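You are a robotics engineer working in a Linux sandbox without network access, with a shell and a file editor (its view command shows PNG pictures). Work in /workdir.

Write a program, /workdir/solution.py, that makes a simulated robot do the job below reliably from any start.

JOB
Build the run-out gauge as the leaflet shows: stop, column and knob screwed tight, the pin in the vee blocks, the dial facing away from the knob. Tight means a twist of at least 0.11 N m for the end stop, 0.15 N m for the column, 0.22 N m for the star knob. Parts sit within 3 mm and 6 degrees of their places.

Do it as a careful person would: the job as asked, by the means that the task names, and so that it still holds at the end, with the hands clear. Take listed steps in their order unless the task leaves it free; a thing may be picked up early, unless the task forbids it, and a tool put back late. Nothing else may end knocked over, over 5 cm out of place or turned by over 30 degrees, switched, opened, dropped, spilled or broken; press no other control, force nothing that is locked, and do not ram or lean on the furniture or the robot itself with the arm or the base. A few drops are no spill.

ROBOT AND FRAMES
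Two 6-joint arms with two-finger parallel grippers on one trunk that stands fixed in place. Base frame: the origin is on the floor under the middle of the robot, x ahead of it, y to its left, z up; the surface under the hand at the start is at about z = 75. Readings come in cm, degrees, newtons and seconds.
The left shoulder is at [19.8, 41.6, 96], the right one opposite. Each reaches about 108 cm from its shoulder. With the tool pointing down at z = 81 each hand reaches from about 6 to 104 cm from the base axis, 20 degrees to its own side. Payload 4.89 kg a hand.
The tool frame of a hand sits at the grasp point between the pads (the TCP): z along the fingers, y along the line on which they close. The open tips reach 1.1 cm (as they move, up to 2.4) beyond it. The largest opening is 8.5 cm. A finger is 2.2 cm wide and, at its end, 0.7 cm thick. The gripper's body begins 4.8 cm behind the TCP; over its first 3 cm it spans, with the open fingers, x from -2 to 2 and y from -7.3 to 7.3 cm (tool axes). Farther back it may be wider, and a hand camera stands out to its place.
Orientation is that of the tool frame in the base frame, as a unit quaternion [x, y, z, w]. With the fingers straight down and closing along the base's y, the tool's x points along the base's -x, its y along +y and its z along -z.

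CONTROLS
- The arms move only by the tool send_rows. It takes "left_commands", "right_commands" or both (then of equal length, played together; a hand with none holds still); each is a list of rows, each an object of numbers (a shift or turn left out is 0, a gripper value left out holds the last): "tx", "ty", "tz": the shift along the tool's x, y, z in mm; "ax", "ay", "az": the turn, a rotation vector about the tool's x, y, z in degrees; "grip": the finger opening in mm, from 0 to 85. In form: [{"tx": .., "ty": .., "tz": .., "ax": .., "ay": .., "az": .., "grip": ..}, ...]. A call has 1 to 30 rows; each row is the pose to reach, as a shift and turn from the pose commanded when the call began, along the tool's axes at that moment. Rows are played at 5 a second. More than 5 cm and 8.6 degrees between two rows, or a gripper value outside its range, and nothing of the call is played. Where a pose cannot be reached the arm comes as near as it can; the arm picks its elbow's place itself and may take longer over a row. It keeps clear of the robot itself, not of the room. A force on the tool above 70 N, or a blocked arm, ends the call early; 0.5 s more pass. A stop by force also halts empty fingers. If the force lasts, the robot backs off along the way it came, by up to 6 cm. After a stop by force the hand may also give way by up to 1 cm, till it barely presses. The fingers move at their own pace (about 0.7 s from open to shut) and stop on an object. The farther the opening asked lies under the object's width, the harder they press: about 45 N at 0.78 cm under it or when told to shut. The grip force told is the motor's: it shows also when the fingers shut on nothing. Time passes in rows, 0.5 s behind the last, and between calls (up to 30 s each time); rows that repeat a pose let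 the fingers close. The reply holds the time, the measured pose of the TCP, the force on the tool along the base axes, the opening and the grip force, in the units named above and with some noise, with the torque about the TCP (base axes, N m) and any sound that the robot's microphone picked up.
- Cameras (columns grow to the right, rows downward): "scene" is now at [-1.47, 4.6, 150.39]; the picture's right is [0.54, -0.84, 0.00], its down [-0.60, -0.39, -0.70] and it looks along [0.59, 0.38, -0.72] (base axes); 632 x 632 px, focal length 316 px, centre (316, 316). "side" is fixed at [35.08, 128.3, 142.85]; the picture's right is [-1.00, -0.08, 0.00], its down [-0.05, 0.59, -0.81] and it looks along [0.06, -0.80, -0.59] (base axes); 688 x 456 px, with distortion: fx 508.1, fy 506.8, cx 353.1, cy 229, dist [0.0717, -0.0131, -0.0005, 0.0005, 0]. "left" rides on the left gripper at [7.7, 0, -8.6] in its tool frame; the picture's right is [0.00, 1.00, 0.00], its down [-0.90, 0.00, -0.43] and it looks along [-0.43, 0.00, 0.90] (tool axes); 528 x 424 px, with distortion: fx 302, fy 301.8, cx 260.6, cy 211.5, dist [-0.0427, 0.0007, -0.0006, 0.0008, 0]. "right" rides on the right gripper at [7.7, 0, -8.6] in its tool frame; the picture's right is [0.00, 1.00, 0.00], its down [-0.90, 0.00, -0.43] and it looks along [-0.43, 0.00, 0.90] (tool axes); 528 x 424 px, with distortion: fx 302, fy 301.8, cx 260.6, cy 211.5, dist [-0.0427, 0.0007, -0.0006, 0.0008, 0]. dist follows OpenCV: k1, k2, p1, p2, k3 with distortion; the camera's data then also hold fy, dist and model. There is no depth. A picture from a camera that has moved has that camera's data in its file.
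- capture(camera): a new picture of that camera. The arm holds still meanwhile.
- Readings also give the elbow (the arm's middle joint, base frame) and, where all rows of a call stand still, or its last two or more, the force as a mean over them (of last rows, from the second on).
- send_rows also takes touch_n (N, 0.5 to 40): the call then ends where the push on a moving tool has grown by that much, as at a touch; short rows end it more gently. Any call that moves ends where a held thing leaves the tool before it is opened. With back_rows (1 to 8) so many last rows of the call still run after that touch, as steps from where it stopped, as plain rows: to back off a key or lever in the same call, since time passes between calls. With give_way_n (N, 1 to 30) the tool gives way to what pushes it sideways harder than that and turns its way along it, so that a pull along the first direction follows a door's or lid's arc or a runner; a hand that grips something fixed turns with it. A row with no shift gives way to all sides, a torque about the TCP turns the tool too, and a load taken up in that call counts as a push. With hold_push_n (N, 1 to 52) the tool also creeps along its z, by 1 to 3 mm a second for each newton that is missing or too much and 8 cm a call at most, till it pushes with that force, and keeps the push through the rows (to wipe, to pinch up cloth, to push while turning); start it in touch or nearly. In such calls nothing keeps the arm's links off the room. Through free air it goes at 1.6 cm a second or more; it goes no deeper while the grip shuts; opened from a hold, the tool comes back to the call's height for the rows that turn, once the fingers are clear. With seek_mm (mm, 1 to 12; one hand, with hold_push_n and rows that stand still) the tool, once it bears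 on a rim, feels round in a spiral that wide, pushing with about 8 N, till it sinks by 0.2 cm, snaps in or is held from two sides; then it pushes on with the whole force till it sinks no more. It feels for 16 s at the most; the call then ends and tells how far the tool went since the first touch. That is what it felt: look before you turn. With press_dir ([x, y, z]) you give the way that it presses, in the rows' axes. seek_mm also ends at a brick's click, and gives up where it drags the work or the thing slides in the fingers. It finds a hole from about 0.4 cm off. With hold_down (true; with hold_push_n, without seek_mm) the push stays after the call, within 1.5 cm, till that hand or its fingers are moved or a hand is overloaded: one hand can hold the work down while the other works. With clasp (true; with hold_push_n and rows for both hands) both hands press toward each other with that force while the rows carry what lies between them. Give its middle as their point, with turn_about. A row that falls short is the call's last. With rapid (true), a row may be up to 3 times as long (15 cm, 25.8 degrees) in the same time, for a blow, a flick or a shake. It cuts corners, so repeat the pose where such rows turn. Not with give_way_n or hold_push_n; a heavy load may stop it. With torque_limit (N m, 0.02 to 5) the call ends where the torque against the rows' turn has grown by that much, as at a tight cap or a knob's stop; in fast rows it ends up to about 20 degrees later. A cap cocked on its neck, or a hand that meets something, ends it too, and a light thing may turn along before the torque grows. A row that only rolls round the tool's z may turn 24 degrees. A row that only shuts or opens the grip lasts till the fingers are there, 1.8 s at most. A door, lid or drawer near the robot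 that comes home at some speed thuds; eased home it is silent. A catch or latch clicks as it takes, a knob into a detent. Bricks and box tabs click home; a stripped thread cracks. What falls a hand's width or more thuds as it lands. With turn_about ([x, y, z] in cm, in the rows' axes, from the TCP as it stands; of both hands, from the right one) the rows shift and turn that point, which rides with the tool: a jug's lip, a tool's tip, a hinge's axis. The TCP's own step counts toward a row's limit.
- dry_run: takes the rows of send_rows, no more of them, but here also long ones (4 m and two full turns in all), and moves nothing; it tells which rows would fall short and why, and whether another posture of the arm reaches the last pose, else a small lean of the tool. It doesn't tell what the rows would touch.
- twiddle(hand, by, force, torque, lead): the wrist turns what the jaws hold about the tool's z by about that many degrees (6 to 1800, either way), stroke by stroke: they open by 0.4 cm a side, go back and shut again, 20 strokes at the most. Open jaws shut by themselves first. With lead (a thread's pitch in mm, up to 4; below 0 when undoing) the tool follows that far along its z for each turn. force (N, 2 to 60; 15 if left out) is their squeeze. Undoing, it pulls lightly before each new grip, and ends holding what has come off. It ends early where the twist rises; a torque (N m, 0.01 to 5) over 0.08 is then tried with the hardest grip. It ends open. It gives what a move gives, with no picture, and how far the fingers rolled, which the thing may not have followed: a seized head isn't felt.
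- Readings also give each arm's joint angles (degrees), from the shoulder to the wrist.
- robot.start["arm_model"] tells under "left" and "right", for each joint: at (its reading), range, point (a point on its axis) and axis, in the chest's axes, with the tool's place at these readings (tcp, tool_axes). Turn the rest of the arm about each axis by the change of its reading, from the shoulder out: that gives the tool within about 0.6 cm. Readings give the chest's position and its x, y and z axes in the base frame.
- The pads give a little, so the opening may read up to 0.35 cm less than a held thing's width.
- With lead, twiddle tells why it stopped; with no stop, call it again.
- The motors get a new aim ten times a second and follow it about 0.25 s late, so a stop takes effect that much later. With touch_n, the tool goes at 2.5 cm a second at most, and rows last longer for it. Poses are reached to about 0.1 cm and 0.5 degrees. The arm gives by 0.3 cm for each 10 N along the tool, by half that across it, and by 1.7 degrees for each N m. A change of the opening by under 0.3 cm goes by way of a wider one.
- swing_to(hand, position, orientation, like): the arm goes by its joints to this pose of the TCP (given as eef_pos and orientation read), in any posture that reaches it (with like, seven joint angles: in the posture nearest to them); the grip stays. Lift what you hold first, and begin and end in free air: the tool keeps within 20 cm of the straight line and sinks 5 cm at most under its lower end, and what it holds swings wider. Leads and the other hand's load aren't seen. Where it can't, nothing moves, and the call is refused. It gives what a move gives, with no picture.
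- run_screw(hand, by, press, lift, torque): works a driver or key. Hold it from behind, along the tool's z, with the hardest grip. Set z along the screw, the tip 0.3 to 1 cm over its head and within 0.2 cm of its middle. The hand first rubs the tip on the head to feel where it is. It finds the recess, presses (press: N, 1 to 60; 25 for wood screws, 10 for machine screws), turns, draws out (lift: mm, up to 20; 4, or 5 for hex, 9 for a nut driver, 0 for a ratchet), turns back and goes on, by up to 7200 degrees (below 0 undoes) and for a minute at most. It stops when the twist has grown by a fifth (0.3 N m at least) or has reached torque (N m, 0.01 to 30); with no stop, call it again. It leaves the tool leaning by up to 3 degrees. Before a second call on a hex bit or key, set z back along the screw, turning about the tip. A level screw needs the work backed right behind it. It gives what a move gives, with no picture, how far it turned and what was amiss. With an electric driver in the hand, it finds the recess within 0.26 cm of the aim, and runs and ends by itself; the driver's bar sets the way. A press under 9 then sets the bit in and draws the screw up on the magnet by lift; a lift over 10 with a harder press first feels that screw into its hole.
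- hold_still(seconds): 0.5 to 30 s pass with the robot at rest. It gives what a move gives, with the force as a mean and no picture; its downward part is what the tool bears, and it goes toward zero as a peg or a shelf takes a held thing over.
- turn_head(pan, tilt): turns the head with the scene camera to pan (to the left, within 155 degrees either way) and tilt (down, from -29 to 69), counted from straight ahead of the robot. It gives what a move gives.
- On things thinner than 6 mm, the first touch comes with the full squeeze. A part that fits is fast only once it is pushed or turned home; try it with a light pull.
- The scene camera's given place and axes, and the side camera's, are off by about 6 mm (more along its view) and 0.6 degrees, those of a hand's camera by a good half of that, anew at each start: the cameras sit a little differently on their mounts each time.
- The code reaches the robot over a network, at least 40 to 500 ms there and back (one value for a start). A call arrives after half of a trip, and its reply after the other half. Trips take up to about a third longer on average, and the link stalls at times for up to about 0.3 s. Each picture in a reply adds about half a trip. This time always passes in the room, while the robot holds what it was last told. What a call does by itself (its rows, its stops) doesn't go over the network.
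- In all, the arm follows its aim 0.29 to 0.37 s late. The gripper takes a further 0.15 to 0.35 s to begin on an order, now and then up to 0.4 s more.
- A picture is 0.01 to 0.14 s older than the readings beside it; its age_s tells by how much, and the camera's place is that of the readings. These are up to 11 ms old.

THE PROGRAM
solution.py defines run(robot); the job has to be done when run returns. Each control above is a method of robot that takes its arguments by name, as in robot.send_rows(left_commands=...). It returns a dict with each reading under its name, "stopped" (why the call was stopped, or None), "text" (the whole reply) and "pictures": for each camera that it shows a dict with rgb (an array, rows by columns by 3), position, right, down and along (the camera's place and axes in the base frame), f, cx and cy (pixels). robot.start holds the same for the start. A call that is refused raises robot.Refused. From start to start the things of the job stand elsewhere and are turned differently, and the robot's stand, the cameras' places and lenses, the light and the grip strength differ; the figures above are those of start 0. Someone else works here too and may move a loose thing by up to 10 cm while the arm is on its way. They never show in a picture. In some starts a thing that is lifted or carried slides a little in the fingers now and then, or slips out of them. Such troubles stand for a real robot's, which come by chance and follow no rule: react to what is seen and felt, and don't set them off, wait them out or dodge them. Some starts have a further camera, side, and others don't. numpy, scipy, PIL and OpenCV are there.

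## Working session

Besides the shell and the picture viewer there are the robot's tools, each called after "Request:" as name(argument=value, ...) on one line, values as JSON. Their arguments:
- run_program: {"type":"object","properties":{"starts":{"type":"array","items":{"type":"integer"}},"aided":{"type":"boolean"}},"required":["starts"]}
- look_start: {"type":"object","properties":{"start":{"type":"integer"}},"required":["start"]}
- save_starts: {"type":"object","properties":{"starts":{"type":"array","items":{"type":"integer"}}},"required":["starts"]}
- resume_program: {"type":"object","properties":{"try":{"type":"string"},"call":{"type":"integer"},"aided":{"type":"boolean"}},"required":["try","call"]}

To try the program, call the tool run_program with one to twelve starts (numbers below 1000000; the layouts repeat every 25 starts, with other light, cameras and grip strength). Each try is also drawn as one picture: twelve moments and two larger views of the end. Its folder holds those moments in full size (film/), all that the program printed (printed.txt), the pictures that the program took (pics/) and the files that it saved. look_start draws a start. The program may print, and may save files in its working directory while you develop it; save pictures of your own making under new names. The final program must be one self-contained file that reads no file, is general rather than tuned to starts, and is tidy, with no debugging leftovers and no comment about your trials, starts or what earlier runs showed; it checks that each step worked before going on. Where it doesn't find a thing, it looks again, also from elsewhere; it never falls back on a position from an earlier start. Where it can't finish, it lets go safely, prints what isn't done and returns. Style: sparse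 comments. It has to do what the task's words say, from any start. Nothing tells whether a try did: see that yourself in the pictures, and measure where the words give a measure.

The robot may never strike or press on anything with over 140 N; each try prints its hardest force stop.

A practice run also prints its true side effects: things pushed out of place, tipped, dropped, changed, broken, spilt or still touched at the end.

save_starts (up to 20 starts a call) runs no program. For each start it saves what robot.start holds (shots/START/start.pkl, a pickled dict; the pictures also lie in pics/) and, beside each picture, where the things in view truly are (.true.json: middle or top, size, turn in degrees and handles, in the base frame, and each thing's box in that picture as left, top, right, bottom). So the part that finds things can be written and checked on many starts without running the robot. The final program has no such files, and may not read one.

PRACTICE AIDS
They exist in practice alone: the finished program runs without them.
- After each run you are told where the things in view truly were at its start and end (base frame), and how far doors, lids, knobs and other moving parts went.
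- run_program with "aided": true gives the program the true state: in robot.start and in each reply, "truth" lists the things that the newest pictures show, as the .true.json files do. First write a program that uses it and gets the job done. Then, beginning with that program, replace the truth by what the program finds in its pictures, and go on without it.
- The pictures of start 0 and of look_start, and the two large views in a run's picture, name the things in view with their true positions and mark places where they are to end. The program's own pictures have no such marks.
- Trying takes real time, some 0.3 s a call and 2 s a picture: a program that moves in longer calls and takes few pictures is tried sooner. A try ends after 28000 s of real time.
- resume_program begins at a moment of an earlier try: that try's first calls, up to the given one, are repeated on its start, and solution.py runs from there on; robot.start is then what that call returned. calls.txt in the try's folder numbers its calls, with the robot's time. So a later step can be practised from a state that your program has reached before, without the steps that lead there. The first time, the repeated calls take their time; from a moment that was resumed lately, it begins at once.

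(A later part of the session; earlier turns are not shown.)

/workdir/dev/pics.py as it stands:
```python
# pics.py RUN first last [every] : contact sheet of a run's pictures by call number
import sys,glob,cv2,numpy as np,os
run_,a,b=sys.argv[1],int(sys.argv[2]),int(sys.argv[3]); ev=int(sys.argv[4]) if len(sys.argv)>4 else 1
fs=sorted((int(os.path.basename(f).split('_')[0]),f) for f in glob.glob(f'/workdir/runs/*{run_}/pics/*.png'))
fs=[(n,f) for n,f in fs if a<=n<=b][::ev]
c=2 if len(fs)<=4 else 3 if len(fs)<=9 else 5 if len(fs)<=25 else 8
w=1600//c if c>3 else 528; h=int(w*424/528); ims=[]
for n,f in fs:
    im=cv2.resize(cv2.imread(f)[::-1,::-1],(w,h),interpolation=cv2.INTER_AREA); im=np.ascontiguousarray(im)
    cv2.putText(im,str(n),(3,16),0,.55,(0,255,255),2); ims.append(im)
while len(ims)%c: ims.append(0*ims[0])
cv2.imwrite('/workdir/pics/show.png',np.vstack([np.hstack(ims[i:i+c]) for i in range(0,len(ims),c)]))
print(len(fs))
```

Request:
run_program(starts=[116,119,121,122,123,100,103,105,107,109,113,118])

```text
start 116: the program ran to its end; ended at 1227 s after 412 calls; force stops 0; side effects: none; picture: runs/032_start116/film.png
truly, at the start (base frame, cm): gauge base middle [43.5, 33.3, 76.8], turned -125.0 degrees; vee block middle [41.2, 57.7, 77.1], turned -28.0 degrees; vee block middle [44.1, 66.9, 77.1], turned -33.0 degrees; setting pin middle [54.6, 66.4, 75.6], turned -23.0 degrees; guide rod middle [54.9, 12.9, 79.6], turned -99.0 degrees; thick spacer middle [38.2, 14.9, 75.7], turned 165.0 degrees; thin spacer middle [46.5, 0.5, 75.5], turned -156.0 degrees; gauge arm middle [33.9, 62.8, 75.6], turned -161.0 degrees; washer middle [54.2, 8.1, 80.4], turned -99.0 degrees; stem bush middle [32.0, 0.9, 76.0], turned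 -168.0 degrees; dial indicator middle [63.4, 31.5, 75.8], turned 126.0 degrees; end stop middle [49.7, 50.3, 77.1], turned -168.0 degrees; column middle [60.4, 54.7, 79.1], turned 80.0 degrees; star knob middle [69.3, 9.6, 76.3], turned -82.0 degrees; parts holder middle [54.1, 7.4, 77.6], turned -99.0 degrees
truly, at the end (base frame, cm): gauge base middle [43.5, 33.3, 76.8], turned -125.0 degrees; vee block middle [40.6, 37.5, 78.4], turned 55.0 degrees; vee block middle [38.6, 34.6, 78.4], turned -125.0 degrees; setting pin middle [39.6, 36.1, 80.5], turned -35.0 degrees; guide rod middle [48.4, 29.9, 80.6], turned -69.0 degrees; thick spacer middle [44.9, 32.3, 81.3], turned -170.0 degrees; thin spacer middle [44.9, 32.4, 82.5], turned -132.0 degrees; gauge arm middle [44.0, 33.0, 83.6], turned -124.0 degrees; washer middle [44.8, 32.3, 84.4], turned -60.0 degrees; stem bush middle [39.5, 36.0, 84.0], turned -107.0 degrees; dial indicator middle [39.5, 36.1, 85.7], turned -125.0 degrees; end stop middle [41.6, 38.9, 79.6], turned -170.0 degrees; column middle [44.9, 32.3, 81.7], turned 86.0 degrees; star knob middle [44.9, 32.3, 85.9], turned -113.0 degrees
The end stop is in place.
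The column is in place.
The guide rod is in place.
The vee block is in place.
The vee block is in place.
The setting pin is in place.
The thick spacer is in place.
The thin spacer is in place.
The gauge arm is in place.
The washer is in place.
The star knob is in place.
The stem bush is in place.
The dial indicator is in place.
The gauge is built.

start 119: the program ran to its end; ended at 1171 s after 454 calls; force stops 0; side effects: none; picture: runs/032_start119/film.png
truly, at the start (base frame, cm): gauge base middle [72.2, -10.0, 76.8], turned -145.0 degrees; vee block middle [74.5, 18.9, 77.1], turned -7.0 degrees; vee block middle [90.0, 24.9, 77.1], turned -35.0 degrees; setting pin middle [75.1, 11.5, 75.6], turned -70.0 degrees; guide rod middle [54.6, -25.4, 79.6], turned -116.0 degrees; thick spacer middle [35.9, -9.5, 75.7], turned -166.0 degrees; thin spacer middle [60.4, -43.2, 75.5], turned 17.0 degrees; gauge arm middle [83.0, 3.9, 75.6], turned 93.0 degrees; washer middle [52.5, -29.7, 80.4], turned -116.0 degrees; stem bush middle [59.2, -20.2, 76.0], turned -124.0 degrees; dial indicator middle [36.6, -22.0, 75.8], turned -11.0 degrees; end stop middle [66.6, 2.5, 77.1], turned 110.0 degrees; column middle [67.7, 21.2, 79.1], turned -179.0 degrees; star knob middle [52.8, -0.6, 76.3], turned -3.0 degrees; leaflet middle [84.5, -31.5, 88.3], turned -139.0 degrees; parts holder middle [52.2, -30.3, 77.6], turned -116.0 degrees
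truly, at the end (base frame, cm): gauge base middle [72.1, -10.0, 76.8], turned -145.0 degrees; vee block middle [70.8, -5.1, 78.4], turned -145.0 degrees; vee block middle [68.0, -7.0, 78.4], turned -145.0 degrees; setting pin middle [69.4, -6.0, 80.5], turned -55.0 degrees; guide rod middle [75.6, -14.9, 80.6], turned -101.0 degrees; thick spacer middle [73.1, -11.4, 81.3], turned -146.0 degrees; thin spacer middle [73.1, -11.4, 82.5], turned 112.0 degrees; gauge arm middle [72.5, -10.5, 83.6], turned -144.0 degrees; washer middle [73.2, -11.4, 84.4], turned -100.0 degrees; stem bush middle [69.4, -6.1, 84.0], turned -140.0 degrees; dial indicator middle [69.4, -6.1, 85.7], turned -145.0 degrees; end stop middle [72.2, -4.1, 79.6], turned 119.0 degrees; column middle [73.1, -11.4, 81.7], turned 158.0 degrees; star knob middle [73.1, -11.4, 85.9], turned -52.0 degrees
The end stop is in place.
The column is in place.
The guide rod is in place.
The vee block is in place.
The vee block is in place.
The setting pin is in place.
The thick spacer is in place.
The thin spacer is in place.
The gauge arm is in place.
The washer is in place.
The star knob is in place.
The stem bush is in place.
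The dial indicator is in place.
The gauge is built.

start 121: the program ran to its end; ended at 1332 s after 529 calls; force stops 0; side effects: none; picture: runs/032_start121/film.png
truly, at the start (base frame, cm): gauge base middle [81.7, -5.9, 76.8], turned -143.0 degrees; vee block middle [86.7, 9.3, 77.1], turned -15.0 degrees; vee block middle [83.8, 29.1, 77.1], turned -37.0 degrees; setting pin middle [94.3, 24.4, 75.6], turned -72.0 degrees; guide rod middle [63.8, -10.9, 79.6], turned -114.0 degrees; thick spacer middle [82.0, 15.9, 75.7], turned 76.0 degrees; thin spacer middle [47.6, -9.2, 75.5], turned -59.0 degrees; gauge arm middle [98.5, 6.3, 75.6], turned -8.0 degrees; washer middle [61.9, -15.3, 80.4], turned -114.0 degrees; stem bush middle [66.7, -27.2, 76.0], turned 20.0 degrees; dial indicator middle [42.7, -20.3, 75.8], turned 33.0 degrees; end stop middle [67.5, 4.3, 77.1], turned 167.0 degrees; column middle [59.9, -2.1, 79.1], turned -39.0 degrees; star knob middle [64.0, 9.5, 76.3], turned 149.0 degrees; parts holder middle [61.6, -15.9, 77.6], turned -114.0 degrees
truly, at the end (base frame, cm): gauge base middle [81.7, -5.9, 76.8], turned -143.0 degrees; vee block middle [77.4, -3.1, 78.4], turned 37.0 degrees; vee block middle [80.1, -1.0, 78.4], turned -143.0 degrees; setting pin middle [78.8, -2.0, 80.5], turned -53.0 degrees; guide rod middle [85.2, -10.7, 80.5], turned -112.0 degrees; thick spacer middle [82.7, -7.3, 81.3], turned 115.0 degrees; thin spacer middle [82.7, -7.3, 82.5], turned -69.0 degrees; gauge arm middle [82.1, -6.4, 83.6], turned -144.0 degrees; washer middle [82.7, -7.3, 84.4], turned 117.0 degrees; stem bush middle [78.9, -2.0, 84.0], turned 33.0 degrees; dial indicator middle [78.9, -2.0, 85.7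], turned -143.0 degrees; end stop middle [81.5, 0.0, 79.6], turned 177.0 degrees; column middle [82.7, -7.3, 81.7], turned -23.0 degrees; star knob middle [82.7, -7.3, 85.9], turned 100.0 degrees
The end stop is in place.
The column is in place.
The guide rod is in place.
The vee block is in place.
The vee block is in place.
The setting pin is in place.
The thick spacer is in place.
The thin spacer is in place.
The gauge arm is in place.
With the washer: stopped in row 6 (right hand): the held thing left the tool; the commanded pose is now the measured one.
The washer is in place.
The star knob is in place.
The stem bush is in place.
The dial indicator is in place.
The gauge is built.

start 122: the program ran to its end; ended at 1221 s after 443 calls; force stops 0; side effects: none; picture: runs/032_start122/film.png
truly, at the start (base frame, cm): gauge base middle [55.0, 32.2, 76.8], turned 4.0 degrees; vee block middle [37.2, 47.9, 77.1], turned -26.0 degrees; vee block middle [38.0, 65.7, 77.1], turned -4.0 degrees; setting pin middle [41.9, 62.7, 75.6], turned -26.0 degrees; guide rod middle [47.8, 14.6, 79.6], turned -51.0 degrees; thick spacer middle [37.2, 29.0, 75.7], turned 113.0 degrees; thin spacer middle [69.8, 21.6, 75.5], turned -52.0 degrees; gauge arm middle [72.2, 65.1, 75.6], turned -100.0 degrees; washer middle [50.8, 10.9, 80.4], turned -51.0 degrees; stem bush middle [43.5, 33.9, 76.0], turned 171.0 degrees; dial indicator middle [80.8, 7.3, 75.8], turned -57.0 degrees; end stop middle [49.4, 70.7, 77.1], turned -100.0 degrees; column middle [53.9, 51.1, 79.1], turned 124.0 degrees; star knob middle [46.0, -4.6, 76.3], turned 31.0 degrees; parts holder middle [51.2, 10.3, 77.6], turned -51.0 degrees; leaflet middle [88.8, 39.2, 88.3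], turned -88.0 degrees
truly, at the end (base frame, cm): gauge base middle [54.9, 32.2, 76.8], turned 4.0 degrees; vee block middle [53.6, 27.3, 78.4], turned 4.0 degrees; vee block middle [57.0, 27.5, 78.4], turned 4.0 degrees; setting pin middle [55.3, 27.4, 80.5], turned -86.0 degrees; guide rod middle [54.6, 38.2, 80.6], turned -8.0 degrees; thick spacer middle [54.9, 33.9, 81.3], turned 159.0 degrees; thin spacer middle [54.8, 33.9, 82.5], turned -48.0 degrees; gauge arm middle [54.9, 32.8, 83.6], turned 4.0 degrees; washer middle [54.8, 33.8, 84.4], turned -54.0 degrees; stem bush middle [55.3, 27.4, 84.0], turned 156.0 degrees; dial indicator middle [55.3, 27.4, 85.7], turned 4.0 degrees; end stop middle [51.8, 27.2, 79.6], turned -152.0 degrees; column middle [54.8, 33.9, 81.7], turned 94.0 degrees; star knob middle [54.8, 33.9, 85.9], turned 19.0 degrees
The end stop is in place.
The column is in place.
The guide rod is in place.
The vee block is in place.
The vee block is in place.
The setting pin is in place.
The thick spacer is in place.
The thin spacer is in place.
The gauge arm is in place.
The washer is in place.
The star knob is in place.
The stem bush is in place.
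The dial indicator is in place.
The gauge is built.

start 123: the program ran to its end; ended at 1156 s after 430 calls; force stops 0; side effects: none; picture: runs/032_start123/film.png
truly, at the start (base frame, cm): gauge base middle [45.1, 44.1, 76.8], turned 66.0 degrees; vee block middle [40.5, 58.3, 77.1], turned 10.0 degrees; vee block middle [48.4, 74.1, 77.1], turned 3.0 degrees; setting pin middle [54.3, 61.9, 75.6], turned 1.0 degrees; guide rod middle [57.7, 17.3, 79.6], turned -85.0 degrees; thick spacer middle [27.1, 8.6, 75.7], turned -73.0 degrees; thin spacer middle [42.6, 17.1, 75.5], turned -61.0 degrees; gauge arm middle [27.9, 61.3, 75.6], turned -150.0 degrees; washer middle [58.1, 12.5, 80.4], turned -85.0 degrees; stem bush middle [42.5, 30.7, 76.0], turned -50.0 degrees; dial indicator middle [35.4, 21.5, 75.8], turned -24.0 degrees; end stop middle [39.1, 64.1, 77.1], turned 112.0 degrees; column middle [47.9, 28.6, 79.1], turned 112.0 degrees; star knob middle [61.5, 44.7, 76.3], turned -34.0 degrees; parts holder middle [58.1, 11.8, 77.6], turned -85.0 degrees; leaflet middle [78.5, 33.4, 88.3], turned -86.0 degrees
truly, at the end (base frame, cm): gauge base middle [45.1, 44.1, 76.8], turned 66.0 degrees; vee block middle [48.8, 40.6, 78.4], turned 66.0 degrees; vee block middle [50.2, 43.6, 78.4], turned -114.0 degrees; setting pin middle [49.5, 42.1, 80.5], turned 156.0 degrees; guide rod middle [39.6, 46.6, 80.6], turned -58.0 degrees; thick spacer middle [43.5, 44.8, 81.3], turned -4.0 degrees; thin spacer middle [43.6, 44.8, 82.5], turned -35.0 degrees; gauge arm middle [44.5, 44.4, 83.6], turned 66.0 degrees; washer middle [43.5, 44.8, 84.4], turned -51.0 degrees; stem bush middle [49.5, 42.1, 84.0], turned -47.0 degrees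; dial indicator middle [49.4, 42.1, 85.7], turned 65.0 degrees; end stop middle [48.0, 38.9, 79.6], turned 70.0 degrees; column middle [43.6, 44.8, 81.7], turned 126.0 degrees; star knob middle [43.6, 44.8, 85.9], turned -71.0 degrees
The end stop is in place.
The column is in place.
The guide rod is in place.
The vee block is in place.
The vee block is in place.
The setting pin is in place.
With the thick spacer: the fingers shut on nothing.
The thick spacer is in place.
The thin spacer is in place.
The gauge arm is in place.
The washer is in place.
The star knob is in place.
The stem bush is in place.
The dial indicator is in place.
The gauge is built.

start 100: the program ran to its end; ended at 1189 s after 424 calls; force stops 0; side effects: none; picture: runs/032_start100/film.png
truly, at the start (base frame, cm): gauge base middle [46.0, 48.6, 76.8], turned 65.0 degrees; vee block middle [35.5, 67.7, 77.1], turned 8.0 degrees; vee block middle [25.9, 65.8, 77.1], turned 16.0 degrees; setting pin middle [40.2, 76.3, 75.6], turned 8.0 degrees; guide rod middle [51.8, 28.9, 79.6], turned -79.0 degrees; thick spacer middle [29.5, 52.4, 75.7], turned 40.0 degrees; thin spacer middle [61.1, 11.8, 75.5], turned -73.0 degrees; gauge arm middle [53.5, 76.4, 75.6], turned 150.0 degrees; washer middle [52.7, 24.2, 80.4], turned -79.0 degrees; stem bush middle [68.5, 9.0, 76.0], turned 22.0 degrees; dial indicator middle [47.9, 8.0, 75.8], turned -77.0 degrees; end stop middle [31.0, 68.9, 77.1], turned 72.0 degrees; column middle [30.8, 31.6, 79.1], turned 16.0 degrees; star knob middle [42.8, 30.2, 76.3], turned -166.0 degrees; parts holder middle [52.8, 23.5, 77.6], turned -79.0 degrees; outer plate middle [56.0, 102.4, 77.0], turned 0.0 degrees
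truly, at the end (base frame, cm): gauge base middle [45.9, 48.6, 76.8], turned 65.0 degrees; vee block middle [51.0, 48.1, 78.4], turned 65.0 degrees; vee block middle [49.6, 45.0, 78.4], turned -115.0 degrees; setting pin middle [50.3, 46.5, 80.5], turned -25.0 degrees; guide rod middle [40.5, 51.1, 80.5], turned -37.0 degrees; thick spacer middle [44.4, 49.3, 81.3], turned 17.0 degrees; thin spacer middle [44.4, 49.3, 82.5], turned -35.0 degrees; gauge arm middle [45.4, 48.8, 83.6], turned 65.0 degrees; washer middle [44.4, 49.3, 84.4], turned -37.0 degrees; stem bush middle [50.4, 46.6, 84.0], turned 60.0 degrees; dial indicator middle [50.4, 46.5, 85.7], turned 65.0 degrees; end stop middle [48.8, 43.4, 79.6], turned 50.0 degrees; column middle [44.4, 49.3, 81.7], turned 50.0 degrees; star knob middle [44.4, 49.3, 85.9], turned 180.0 degrees
The end stop is in place.
The column is in place.
The guide rod is in place.
The vee block is in place.
The vee block is in place.
The setting pin is in place.
The thick spacer is in place.
The thin spacer is in place.
The gauge arm is in place.
The washer is in place.
The star knob is in place.
The stem bush is in place.
The dial indicator is in place.
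The gauge is built.

start 103: the program ran to its end; ended at 1375 s after 549 calls; force stops 0; side effects: none; picture: runs/032_start103/film.png
truly, at the start (base frame, cm): gauge base middle [77.5, -2.0, 76.8], turned 127.0 degrees; vee block middle [73.1, 14.2, 77.1], turned -71.0 degrees; vee block middle [80.4, 16.9, 77.1], turned -27.0 degrees; setting pin middle [86.5, 16.3, 75.6], turned -68.0 degrees; guide rod middle [69.1, -26.8, 79.6], turned -126.0 degrees; thick spacer middle [60.9, -5.5, 75.7], turned 125.0 degrees; thin spacer middle [53.7, -22.1, 75.5], turned -38.0 degrees; gauge arm middle [98.9, 10.5, 75.6], turned -45.0 degrees; washer middle [66.3, -30.6, 80.4], turned -126.0 degrees; stem bush middle [40.8, -18.8, 76.0], turned 99.0 degrees; dial indicator middle [66.8, -13.3, 75.8], turned 74.0 degrees; end stop middle [102.6, 6.5, 77.1], turned -151.0 degrees; column middle [61.0, 3.8, 79.1], turned 104.0 degrees; star knob middle [54.3, -10.0, 76.3], turned 110.0 degrees; parts holder middle [65.8, -31.2, 77.6], turned -126.0 degrees
truly, at the end (base frame, cm): gauge base middle [77.5, -2.0, 76.8], turned 127.0 degrees; vee block middle [82.3, -0.5, 78.4], turned -53.0 degrees; vee block middle [80.3, 2.2, 78.4], turned -53.0 degrees; setting pin middle [81.3, 0.9, 80.5], turned -143.0 degrees; guide rod middle [72.7, -5.6, 80.6], turned -96.0 degrees; thick spacer middle [76.2, -3.0, 81.3], turned 138.0 degrees; thin spacer middle [76.1, -3.1, 82.5], turned -22.0 degrees; gauge arm middle [77.0, -2.4, 83.6], turned 128.0 degrees; washer middle [76.1, -3.0, 84.4], turned -100.0 degrees; stem bush middle [81.3, 0.9, 84.0], turned 89.0 degrees; dial indicator middle [81.3, 0.9, 85.7], turned 127.0 degrees; end stop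 middle [83.4, -1.9, 79.6], turned -150.0 degrees; column middle [76.1, -3.0, 81.7], turned 128.0 degrees; star knob middle [76.1, -3.0, 85.9], turned 64.0 degrees
The end stop is in place.
With the column: stopped in row 8 (left hand): the held thing left the tool; the commanded pose is now the measured one.
The column is in place.
The guide rod is in place.
The vee block is in place.
With the vee block: stopped in row 2 (left hand): the held thing left the tool; the commanded pose is now the measured one.
The vee block is in place.
The setting pin is in place.
The thick spacer is in place.
With the thin spacer: the fingers shut on nothing.
The thin spacer is in place.
The gauge arm is in place.
The washer is in place.
The star knob is in place.
The stem bush is in place.
The dial indicator is in place.
The gauge is built.

start 105: the program ran to its end; ended at 1722 s after 681 calls; force stops 2, the hardest at 74 N; side effects: chain plate was pushed out of place; picture: runs/032_start105/film.png
truly, at the start (base frame, cm): gauge base middle [58.6, 8.3, 76.8], turned -51.0 degrees; vee block middle [47.8, 24.5, 77.1], turned 2.0 degrees; vee block middle [42.2, 17.4, 77.1], turned -21.0 degrees; setting pin middle [52.4, 27.9, 75.6], turned 22.0 degrees; guide rod middle [58.7, -19.8, 79.6], turned -59.0 degrees; thick spacer middle [55.1, -6.9, 75.7], turned -60.0 degrees; thin spacer middle [36.9, -23.5, 75.5], turned 10.0 degrees; gauge arm middle [64.1, 36.7, 75.6], turned 165.0 degrees; washer middle [61.1, -24.0, 80.4], turned -59.0 degrees; stem bush middle [41.8, 2.7, 76.0], turned 128.0 degrees; dial indicator middle [45.9, -18.7, 75.8], turned -8.0 degrees; end stop middle [36.4, 6.2, 77.1], turned 112.0 degrees; column middle [36.7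, 19.8, 79.1], turned 88.0 degrees; star knob middle [45.4, -30.1, 76.3], turned 129.0 degrees; outer plate middle [66.0, 57.4, 77.0], turned 0.0 degrees; outer plate middle [66.0, 62.8, 77.0], turned 0.0 degrees
truly, at the end (base frame, cm): gauge base middle [58.6, 8.3, 76.8], turned -51.0 degrees; vee block middle [47.8, 24.5, 77.1], turned 2.0 degrees; vee block middle [42.2, 17.4, 77.1], turned -21.0 degrees; setting pin middle [52.4, 27.9, 75.6], turned 22.0 degrees; guide rod middle [58.7, -19.8, 79.6], turned -59.0 degrees; thick spacer middle [55.1, -6.9, 75.7], turned -60.0 degrees; thin spacer middle [36.9, -23.5, 75.5], turned 10.0 degrees; gauge arm middle [64.1, 36.7, 75.6], turned 165.0 degrees; washer middle [61.1, -24.0, 80.4], turned -59.0 degrees; stem bush middle [41.8, 2.7, 76.0], turned 128.0 degrees; dial indicator middle [45.9, -18.7, 75.8], turned -8.0 degrees; end stop middle [52.7, 8.0, 79.6], turned 124.0 degrees; column middle [59.9, 9.4, 81.7], turned 84.0 degrees; star knob middle [45.4, -30.1, 76.3], turned 129.0 degrees
The end stop is in place.
The column is in place.
With the guide rod: it is no longer where it was.
With the guide rod: it is no longer where it was.
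With the guide rod: the fingers shut on nothing.
With the guide rod: the grasp failed.
With the guide rod: the grasp failed.
With the guide rod: the grasp failed.
With the guide rod: the fingers met something.
With the guide rod: the fingers met something.
With the guide rod: it is no longer where it was.
With the guide rod: the fingers met something.
With the guide rod: the fingers met something.
With the guide rod: the fingers met something.
Stopped: the guide rod could not be fitted.
Not done: guide rod, vee block, vee block, setting pin, thick spacer, thin spacer, gauge arm, washer, star knob, stem bush, dial indicator

start 107: the program ran to its end; ended at 1245 s after 478 calls; force stops 0; side effects: none; picture: runs/032_start107/film.png
truly, at the start (base frame, cm): gauge base middle [42.8, 44.7, 76.8], turned -155.0 degrees; vee block middle [29.8, 66.9, 77.1], turned -4.0 degrees; vee block middle [35.1, 79.2, 77.1], turned -25.0 degrees; setting pin middle [37.9, 70.8, 75.6], turned 21.0 degrees; guide rod middle [47.8, 27.5, 79.6], turned -84.0 degrees; thick spacer middle [33.7, 27.3, 75.7], turned -63.0 degrees; thin spacer middle [23.3, 15.4, 75.5], turned -92.0 degrees; gauge arm middle [53.4, 66.7, 75.6], turned 145.0 degrees; washer middle [48.3, 22.7, 80.4], turned -84.0 degrees; stem bush middle [69.1, 30.5, 76.0], turned 100.0 degrees; dial indicator middle [37.0, 16.5, 75.8], turned 42.0 degrees; end stop middle [43.3, 63.3, 77.1], turned -11.0 degrees; column middle [49.8, 79.5, 79.1], turned 119.0 degrees; star knob middle [25.7, 59.6, 76.3], turned 30.0 degrees; parts holder middle [48.4, 22.0, 77.6], turned -84.0 degrees; outer plate middle [51.0, 107.4, 77.0], turned 0.0 degrees
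truly, at the end (base frame, cm): gauge base middle [42.8, 44.7, 76.8], turned -155.0 degrees; vee block middle [39.2, 48.4, 78.4], turned 26.0 degrees; vee block middle [42.2, 49.8, 78.4], turned 26.0 degrees; setting pin middle [40.8, 49.1, 80.5], turned 115.0 degrees; guide rod middle [45.4, 39.3, 80.6], turned -40.0 degrees; thick spacer middle [43.5, 43.2, 81.3], turned -18.0 degrees; thin spacer middle [43.5, 43.2, 82.5], turned -37.0 degrees; gauge arm middle [43.0, 44.2, 83.6], turned -153.0 degrees; washer middle [43.5, 43.2, 84.4], turned -64.0 degrees; stem bush middle [40.6, 49.0, 84.0], turned -152.0 degrees; dial indicator middle [40.6, 49.1, 85.7], turned -154.0 degrees; end stop middle [43.9, 50.6, 79.6], turned -19.0 degrees; column middle [43.5, 43.2, 81.7], turned 102.0 degrees; star knob middle [43.5, 43.2, 85.9], turned -46.0 degrees
The end stop is in place.
The column is in place.
The guide rod is in place.
The vee block is in place.
The vee block is in place.
The setting pin is in place.
The thick spacer is in place.
The thin spacer is in place.
The gauge arm is in place.
The washer is in place.
The star knob is in place.
The stem bush is in place.
With the dial indicator: the arm fell short.
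The dial indicator is in place.
The gauge is built.

start 109: the program ran to its end; ended at 1378 s after 490 calls; force stops 0; side effects: none; picture: runs/032_start109/film.png
truly, at the start (base frame, cm): gauge base middle [71.3, 0.6, 76.8], turned 46.0 degrees; vee block middle [71.2, 26.6, 77.1], turned -58.0 degrees; vee block middle [76.5, 38.7, 77.1], turned -21.0 degrees; setting pin middle [93.7, 27.3, 75.6], turned -19.0 degrees; guide rod middle [65.8, -15.7, 79.6], turned -168.0 degrees; thick spacer middle [54.6, 3.5, 75.7], turned 143.0 degrees; thin spacer middle [53.9, -2.3, 75.5], turned -149.0 degrees; gauge arm middle [98.8, 14.2, 75.6], turned 22.0 degrees; washer middle [61.2, -16.7, 80.4], turned -168.0 degrees; stem bush middle [54.9, 10.8, 76.0], turned 122.0 degrees; dial indicator middle [39.1, -2.8, 75.8], turned -4.0 degrees; end stop middle [99.0, 32.2, 77.1], turned 134.0 degrees; column middle [87.6, 18.6, 79.1], turned 95.0 degrees; star knob middle [44.6, -9.2, 76.3], turned 59.0 degrees; parts holder middle [60.5, -16.9, 77.6], turned -168.0 degrees; leaflet middle [90.9, -18.9, 88.3], turned -141.0 degrees
truly, at the end (base frame, cm): gauge base middle [71.3, 0.6, 76.8], turned 46.0 degrees; vee block middle [75.9, -1.5, 78.4], turned -134.0 degrees; vee block middle [73.5, -3.9, 78.4], turned 46.0 degrees; setting pin middle [74.7, -2.8, 80.5], turned 136.0 degrees; guide rod middle [66.9, 4.8, 80.6], turned -134.0 degrees; thick spacer middle [70.0, 1.8, 81.3], turned 145.0 degrees; thin spacer middle [70.1, 1.8, 82.5], turned -130.0 degrees; gauge arm middle [70.8, 1.0, 83.6], turned 47.0 degrees; washer middle [70.0, 1.8, 84.4], turned -135.0 degrees; stem bush middle [74.8, -2.7, 84.0], turned 112.0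 degrees; dial indicator middle [74.7, -2.7, 85.7], turned 46.0 degrees; end stop middle [72.3, -5.2, 79.6], turned -5.0 degrees; column middle [70.0, 1.8, 81.7], turned 76.0 degrees; star knob middle [70.1, 1.8, 85.9], turned 27.0 degrees
The end stop is in place.
The column is in place.
The guide rod is in place.
The vee block is in place.
The vee block is in place.
The setting pin is in place.
The thick spacer is in place.
The thin spacer is in place.
The gauge arm is in place.
The washer is in place.
The star knob is in place.
The stem bush is in place.
The dial indicator is in place.
The dial indicator needs another go.
The dial indicator is in place.
The gauge is built.

start 113: the program ran to its end; ended at 1211 s after 487 calls; force stops 0; side effects: none; picture: runs/032_start113/film.png
truly, at the start (base frame, cm): gauge base middle [69.1, -4.0, 76.8], turned -36.0 degrees; vee block middle [81.6, 7.8, 77.1], turned -17.0 degrees; vee block middle [80.6, 18.7, 77.1], turned -58.0 degrees; setting pin middle [75.8, 14.8, 75.6], turned -70.0 degrees; guide rod middle [58.4, -34.9, 79.6], turned -151.0 degrees; thick spacer middle [44.9, -32.7, 75.7], turned 16.0 degrees; thin spacer middle [49.6, -10.0, 75.5], turned 107.0 degrees; gauge arm middle [97.5, 23.1, 75.6], turned 117.0 degrees; washer middle [54.2, -37.2, 80.4], turned -151.0 degrees; stem bush middle [60.0, -21.5, 76.0], turned 149.0 degrees; dial indicator middle [77.2, -18.6, 75.8], turned -163.0 degrees; end stop middle [40.0, -15.6, 77.1], turned -159.0 degrees; column middle [94.1, 3.8, 79.1], turned 9.0 degrees; star knob middle [49.1, -17.3, 76.3], turned -41.0 degrees; leaflet middle [88.9, -33.0, 88.3], turned -132.0 degrees; parts holder middle [53.6, -37.6, 77.6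], turned -151.0 degrees
truly, at the end (base frame, cm): gauge base middle [69.1, -4.0, 76.8], turned -36.0 degrees; vee block middle [64.9, -6.9, 78.4], turned -36.0 degrees; vee block middle [67.7, -8.8, 78.4], turned -36.0 degrees; setting pin middle [66.3, -7.8, 80.5], turned 54.0 degrees; guide rod middle [72.7, 0.9, 80.5], turned -125.0 degrees; thick spacer middle [70.1, -2.6, 81.3], turned -49.0 degrees; thin spacer middle [70.1, -2.6, 82.5], turned 97.0 degrees; gauge arm middle [69.5, -3.4, 83.6], turned -36.0 degrees; washer middle [70.2, -2.6, 84.4], turned -99.0 degrees; stem bush middle [66.3, -7.8, 84.0], turned 159.0 degrees; dial indicator middle [66.3, -7.8, 85.7], turned -36.0 degrees; end stop middle [63.5, -5.8, 79.6], turned -150.0 degrees; column middle [70.1, -2.6, 81.7], turned -6.0 degrees; star knob middle [70.1, -2.6, 85.9], turned -78.0 degrees
The end stop is in place.
The column is in place.
The guide rod is in place.
The vee block is in place.
The vee block is in place.
The setting pin is in place.
The thick spacer is in place.
The thin spacer is in place.
The gauge arm is in place.
The washer is in place.
The star knob is in place.
The stem bush is in place.
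The dial indicator is in place.
The gauge is built.

start 118: the program ran to its end; ended at 1223 s after 498 calls; force stops 0; side effects: none; picture: runs/032_start118/film.png
truly, at the start (base frame, cm): gauge base middle [70.7, -17.0, 76.8], turned -135.0 degrees; vee block middle [83.5, 2.1, 77.1], turned -68.0 degrees; vee block middle [88.8, 17.6, 77.1], turned -17.0 degrees; setting pin middle [89.5, -7.0, 75.6], turned -57.0 degrees; guide rod middle [61.0, -32.0, 79.6], turned -136.0 degrees; thick spacer middle [51.1, -19.3, 75.7], turned -32.0 degrees; thin spacer middle [47.7, -15.8, 75.5], turned -168.0 degrees; gauge arm middle [82.6, -22.8, 75.6], turned 128.0 degrees; washer middle [57.5, -35.3, 80.4], turned -136.0 degrees; stem bush middle [57.6, -9.1, 76.0], turned -138.0 degrees; dial indicator middle [65.5, -51.1, 75.8], turned -89.0 degrees; end stop middle [89.8, -13.0, 77.1], turned -51.0 degrees; column middle [96.8, 7.1, 79.1], turned -99.0 degrees; star knob middle [43.3, -32.8, 76.3], turned 64.0 degrees; parts holder middle [57.0, -35.8, 77.6], turned -136.0 degrees; leaflet middle [92.3, -38.0, 88.3], turned -132.0 degrees
truly, at the end (base frame, cm): gauge base middle [70.7, -17.0, 76.8], turned -135.0 degrees; vee block middle [66.1, -14.8, 78.4], turned -135.0 degrees; vee block middle [68.5, -12.4, 78.4], turned 45.0 degrees; setting pin middle [67.3, -13.7, 80.5], turned -45.0 degrees; guide rod middle [74.9, -21.3, 80.5], turned -124.0 degrees; thick spacer middle [71.9, -18.2, 81.3], turned -31.0 degrees; thin spacer middle [71.9, -18.2, 82.5], turned -169.0 degrees; gauge arm middle [71.1, -17.5, 83.6], turned -135.0 degrees; washer middle [71.9, -18.2, 84.4], turned 121.0 degrees; stem bush middle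 [67.3, -13.6, 84.0], turned -143.0 degrees; dial indicator middle [67.3, -13.6, 85.7], turned -135.0 degrees; end stop middle [69.7, -11.1, 79.6], turned -35.0 degrees; column middle [71.9, -18.2, 81.7], turned -148.0 degrees; star knob middle [71.9, -18.2, 85.9], turned 27.0 degrees
The end stop is in place.
The column is in place.
The guide rod is in place.
The vee block is in place.
The vee block is in place.
With the setting pin: it is no longer where it was.
The setting pin is in place.
The thick spacer is in place.
The thin spacer is in place.
The gauge arm is in place.
The washer is in place.
The star knob is in place.
The stem bush is in place.
The dial indicator is in place.
The gauge is built.
```

```bash
cd /workdir && cp solution.py dev/solution_032.py && cmp solution.py runs/032_start105/solution.py && python3 dev/pics.py 032_start105 0 130 && ls runs/032_start105/pics/*.png | wc -l
```

```text
35
191
```

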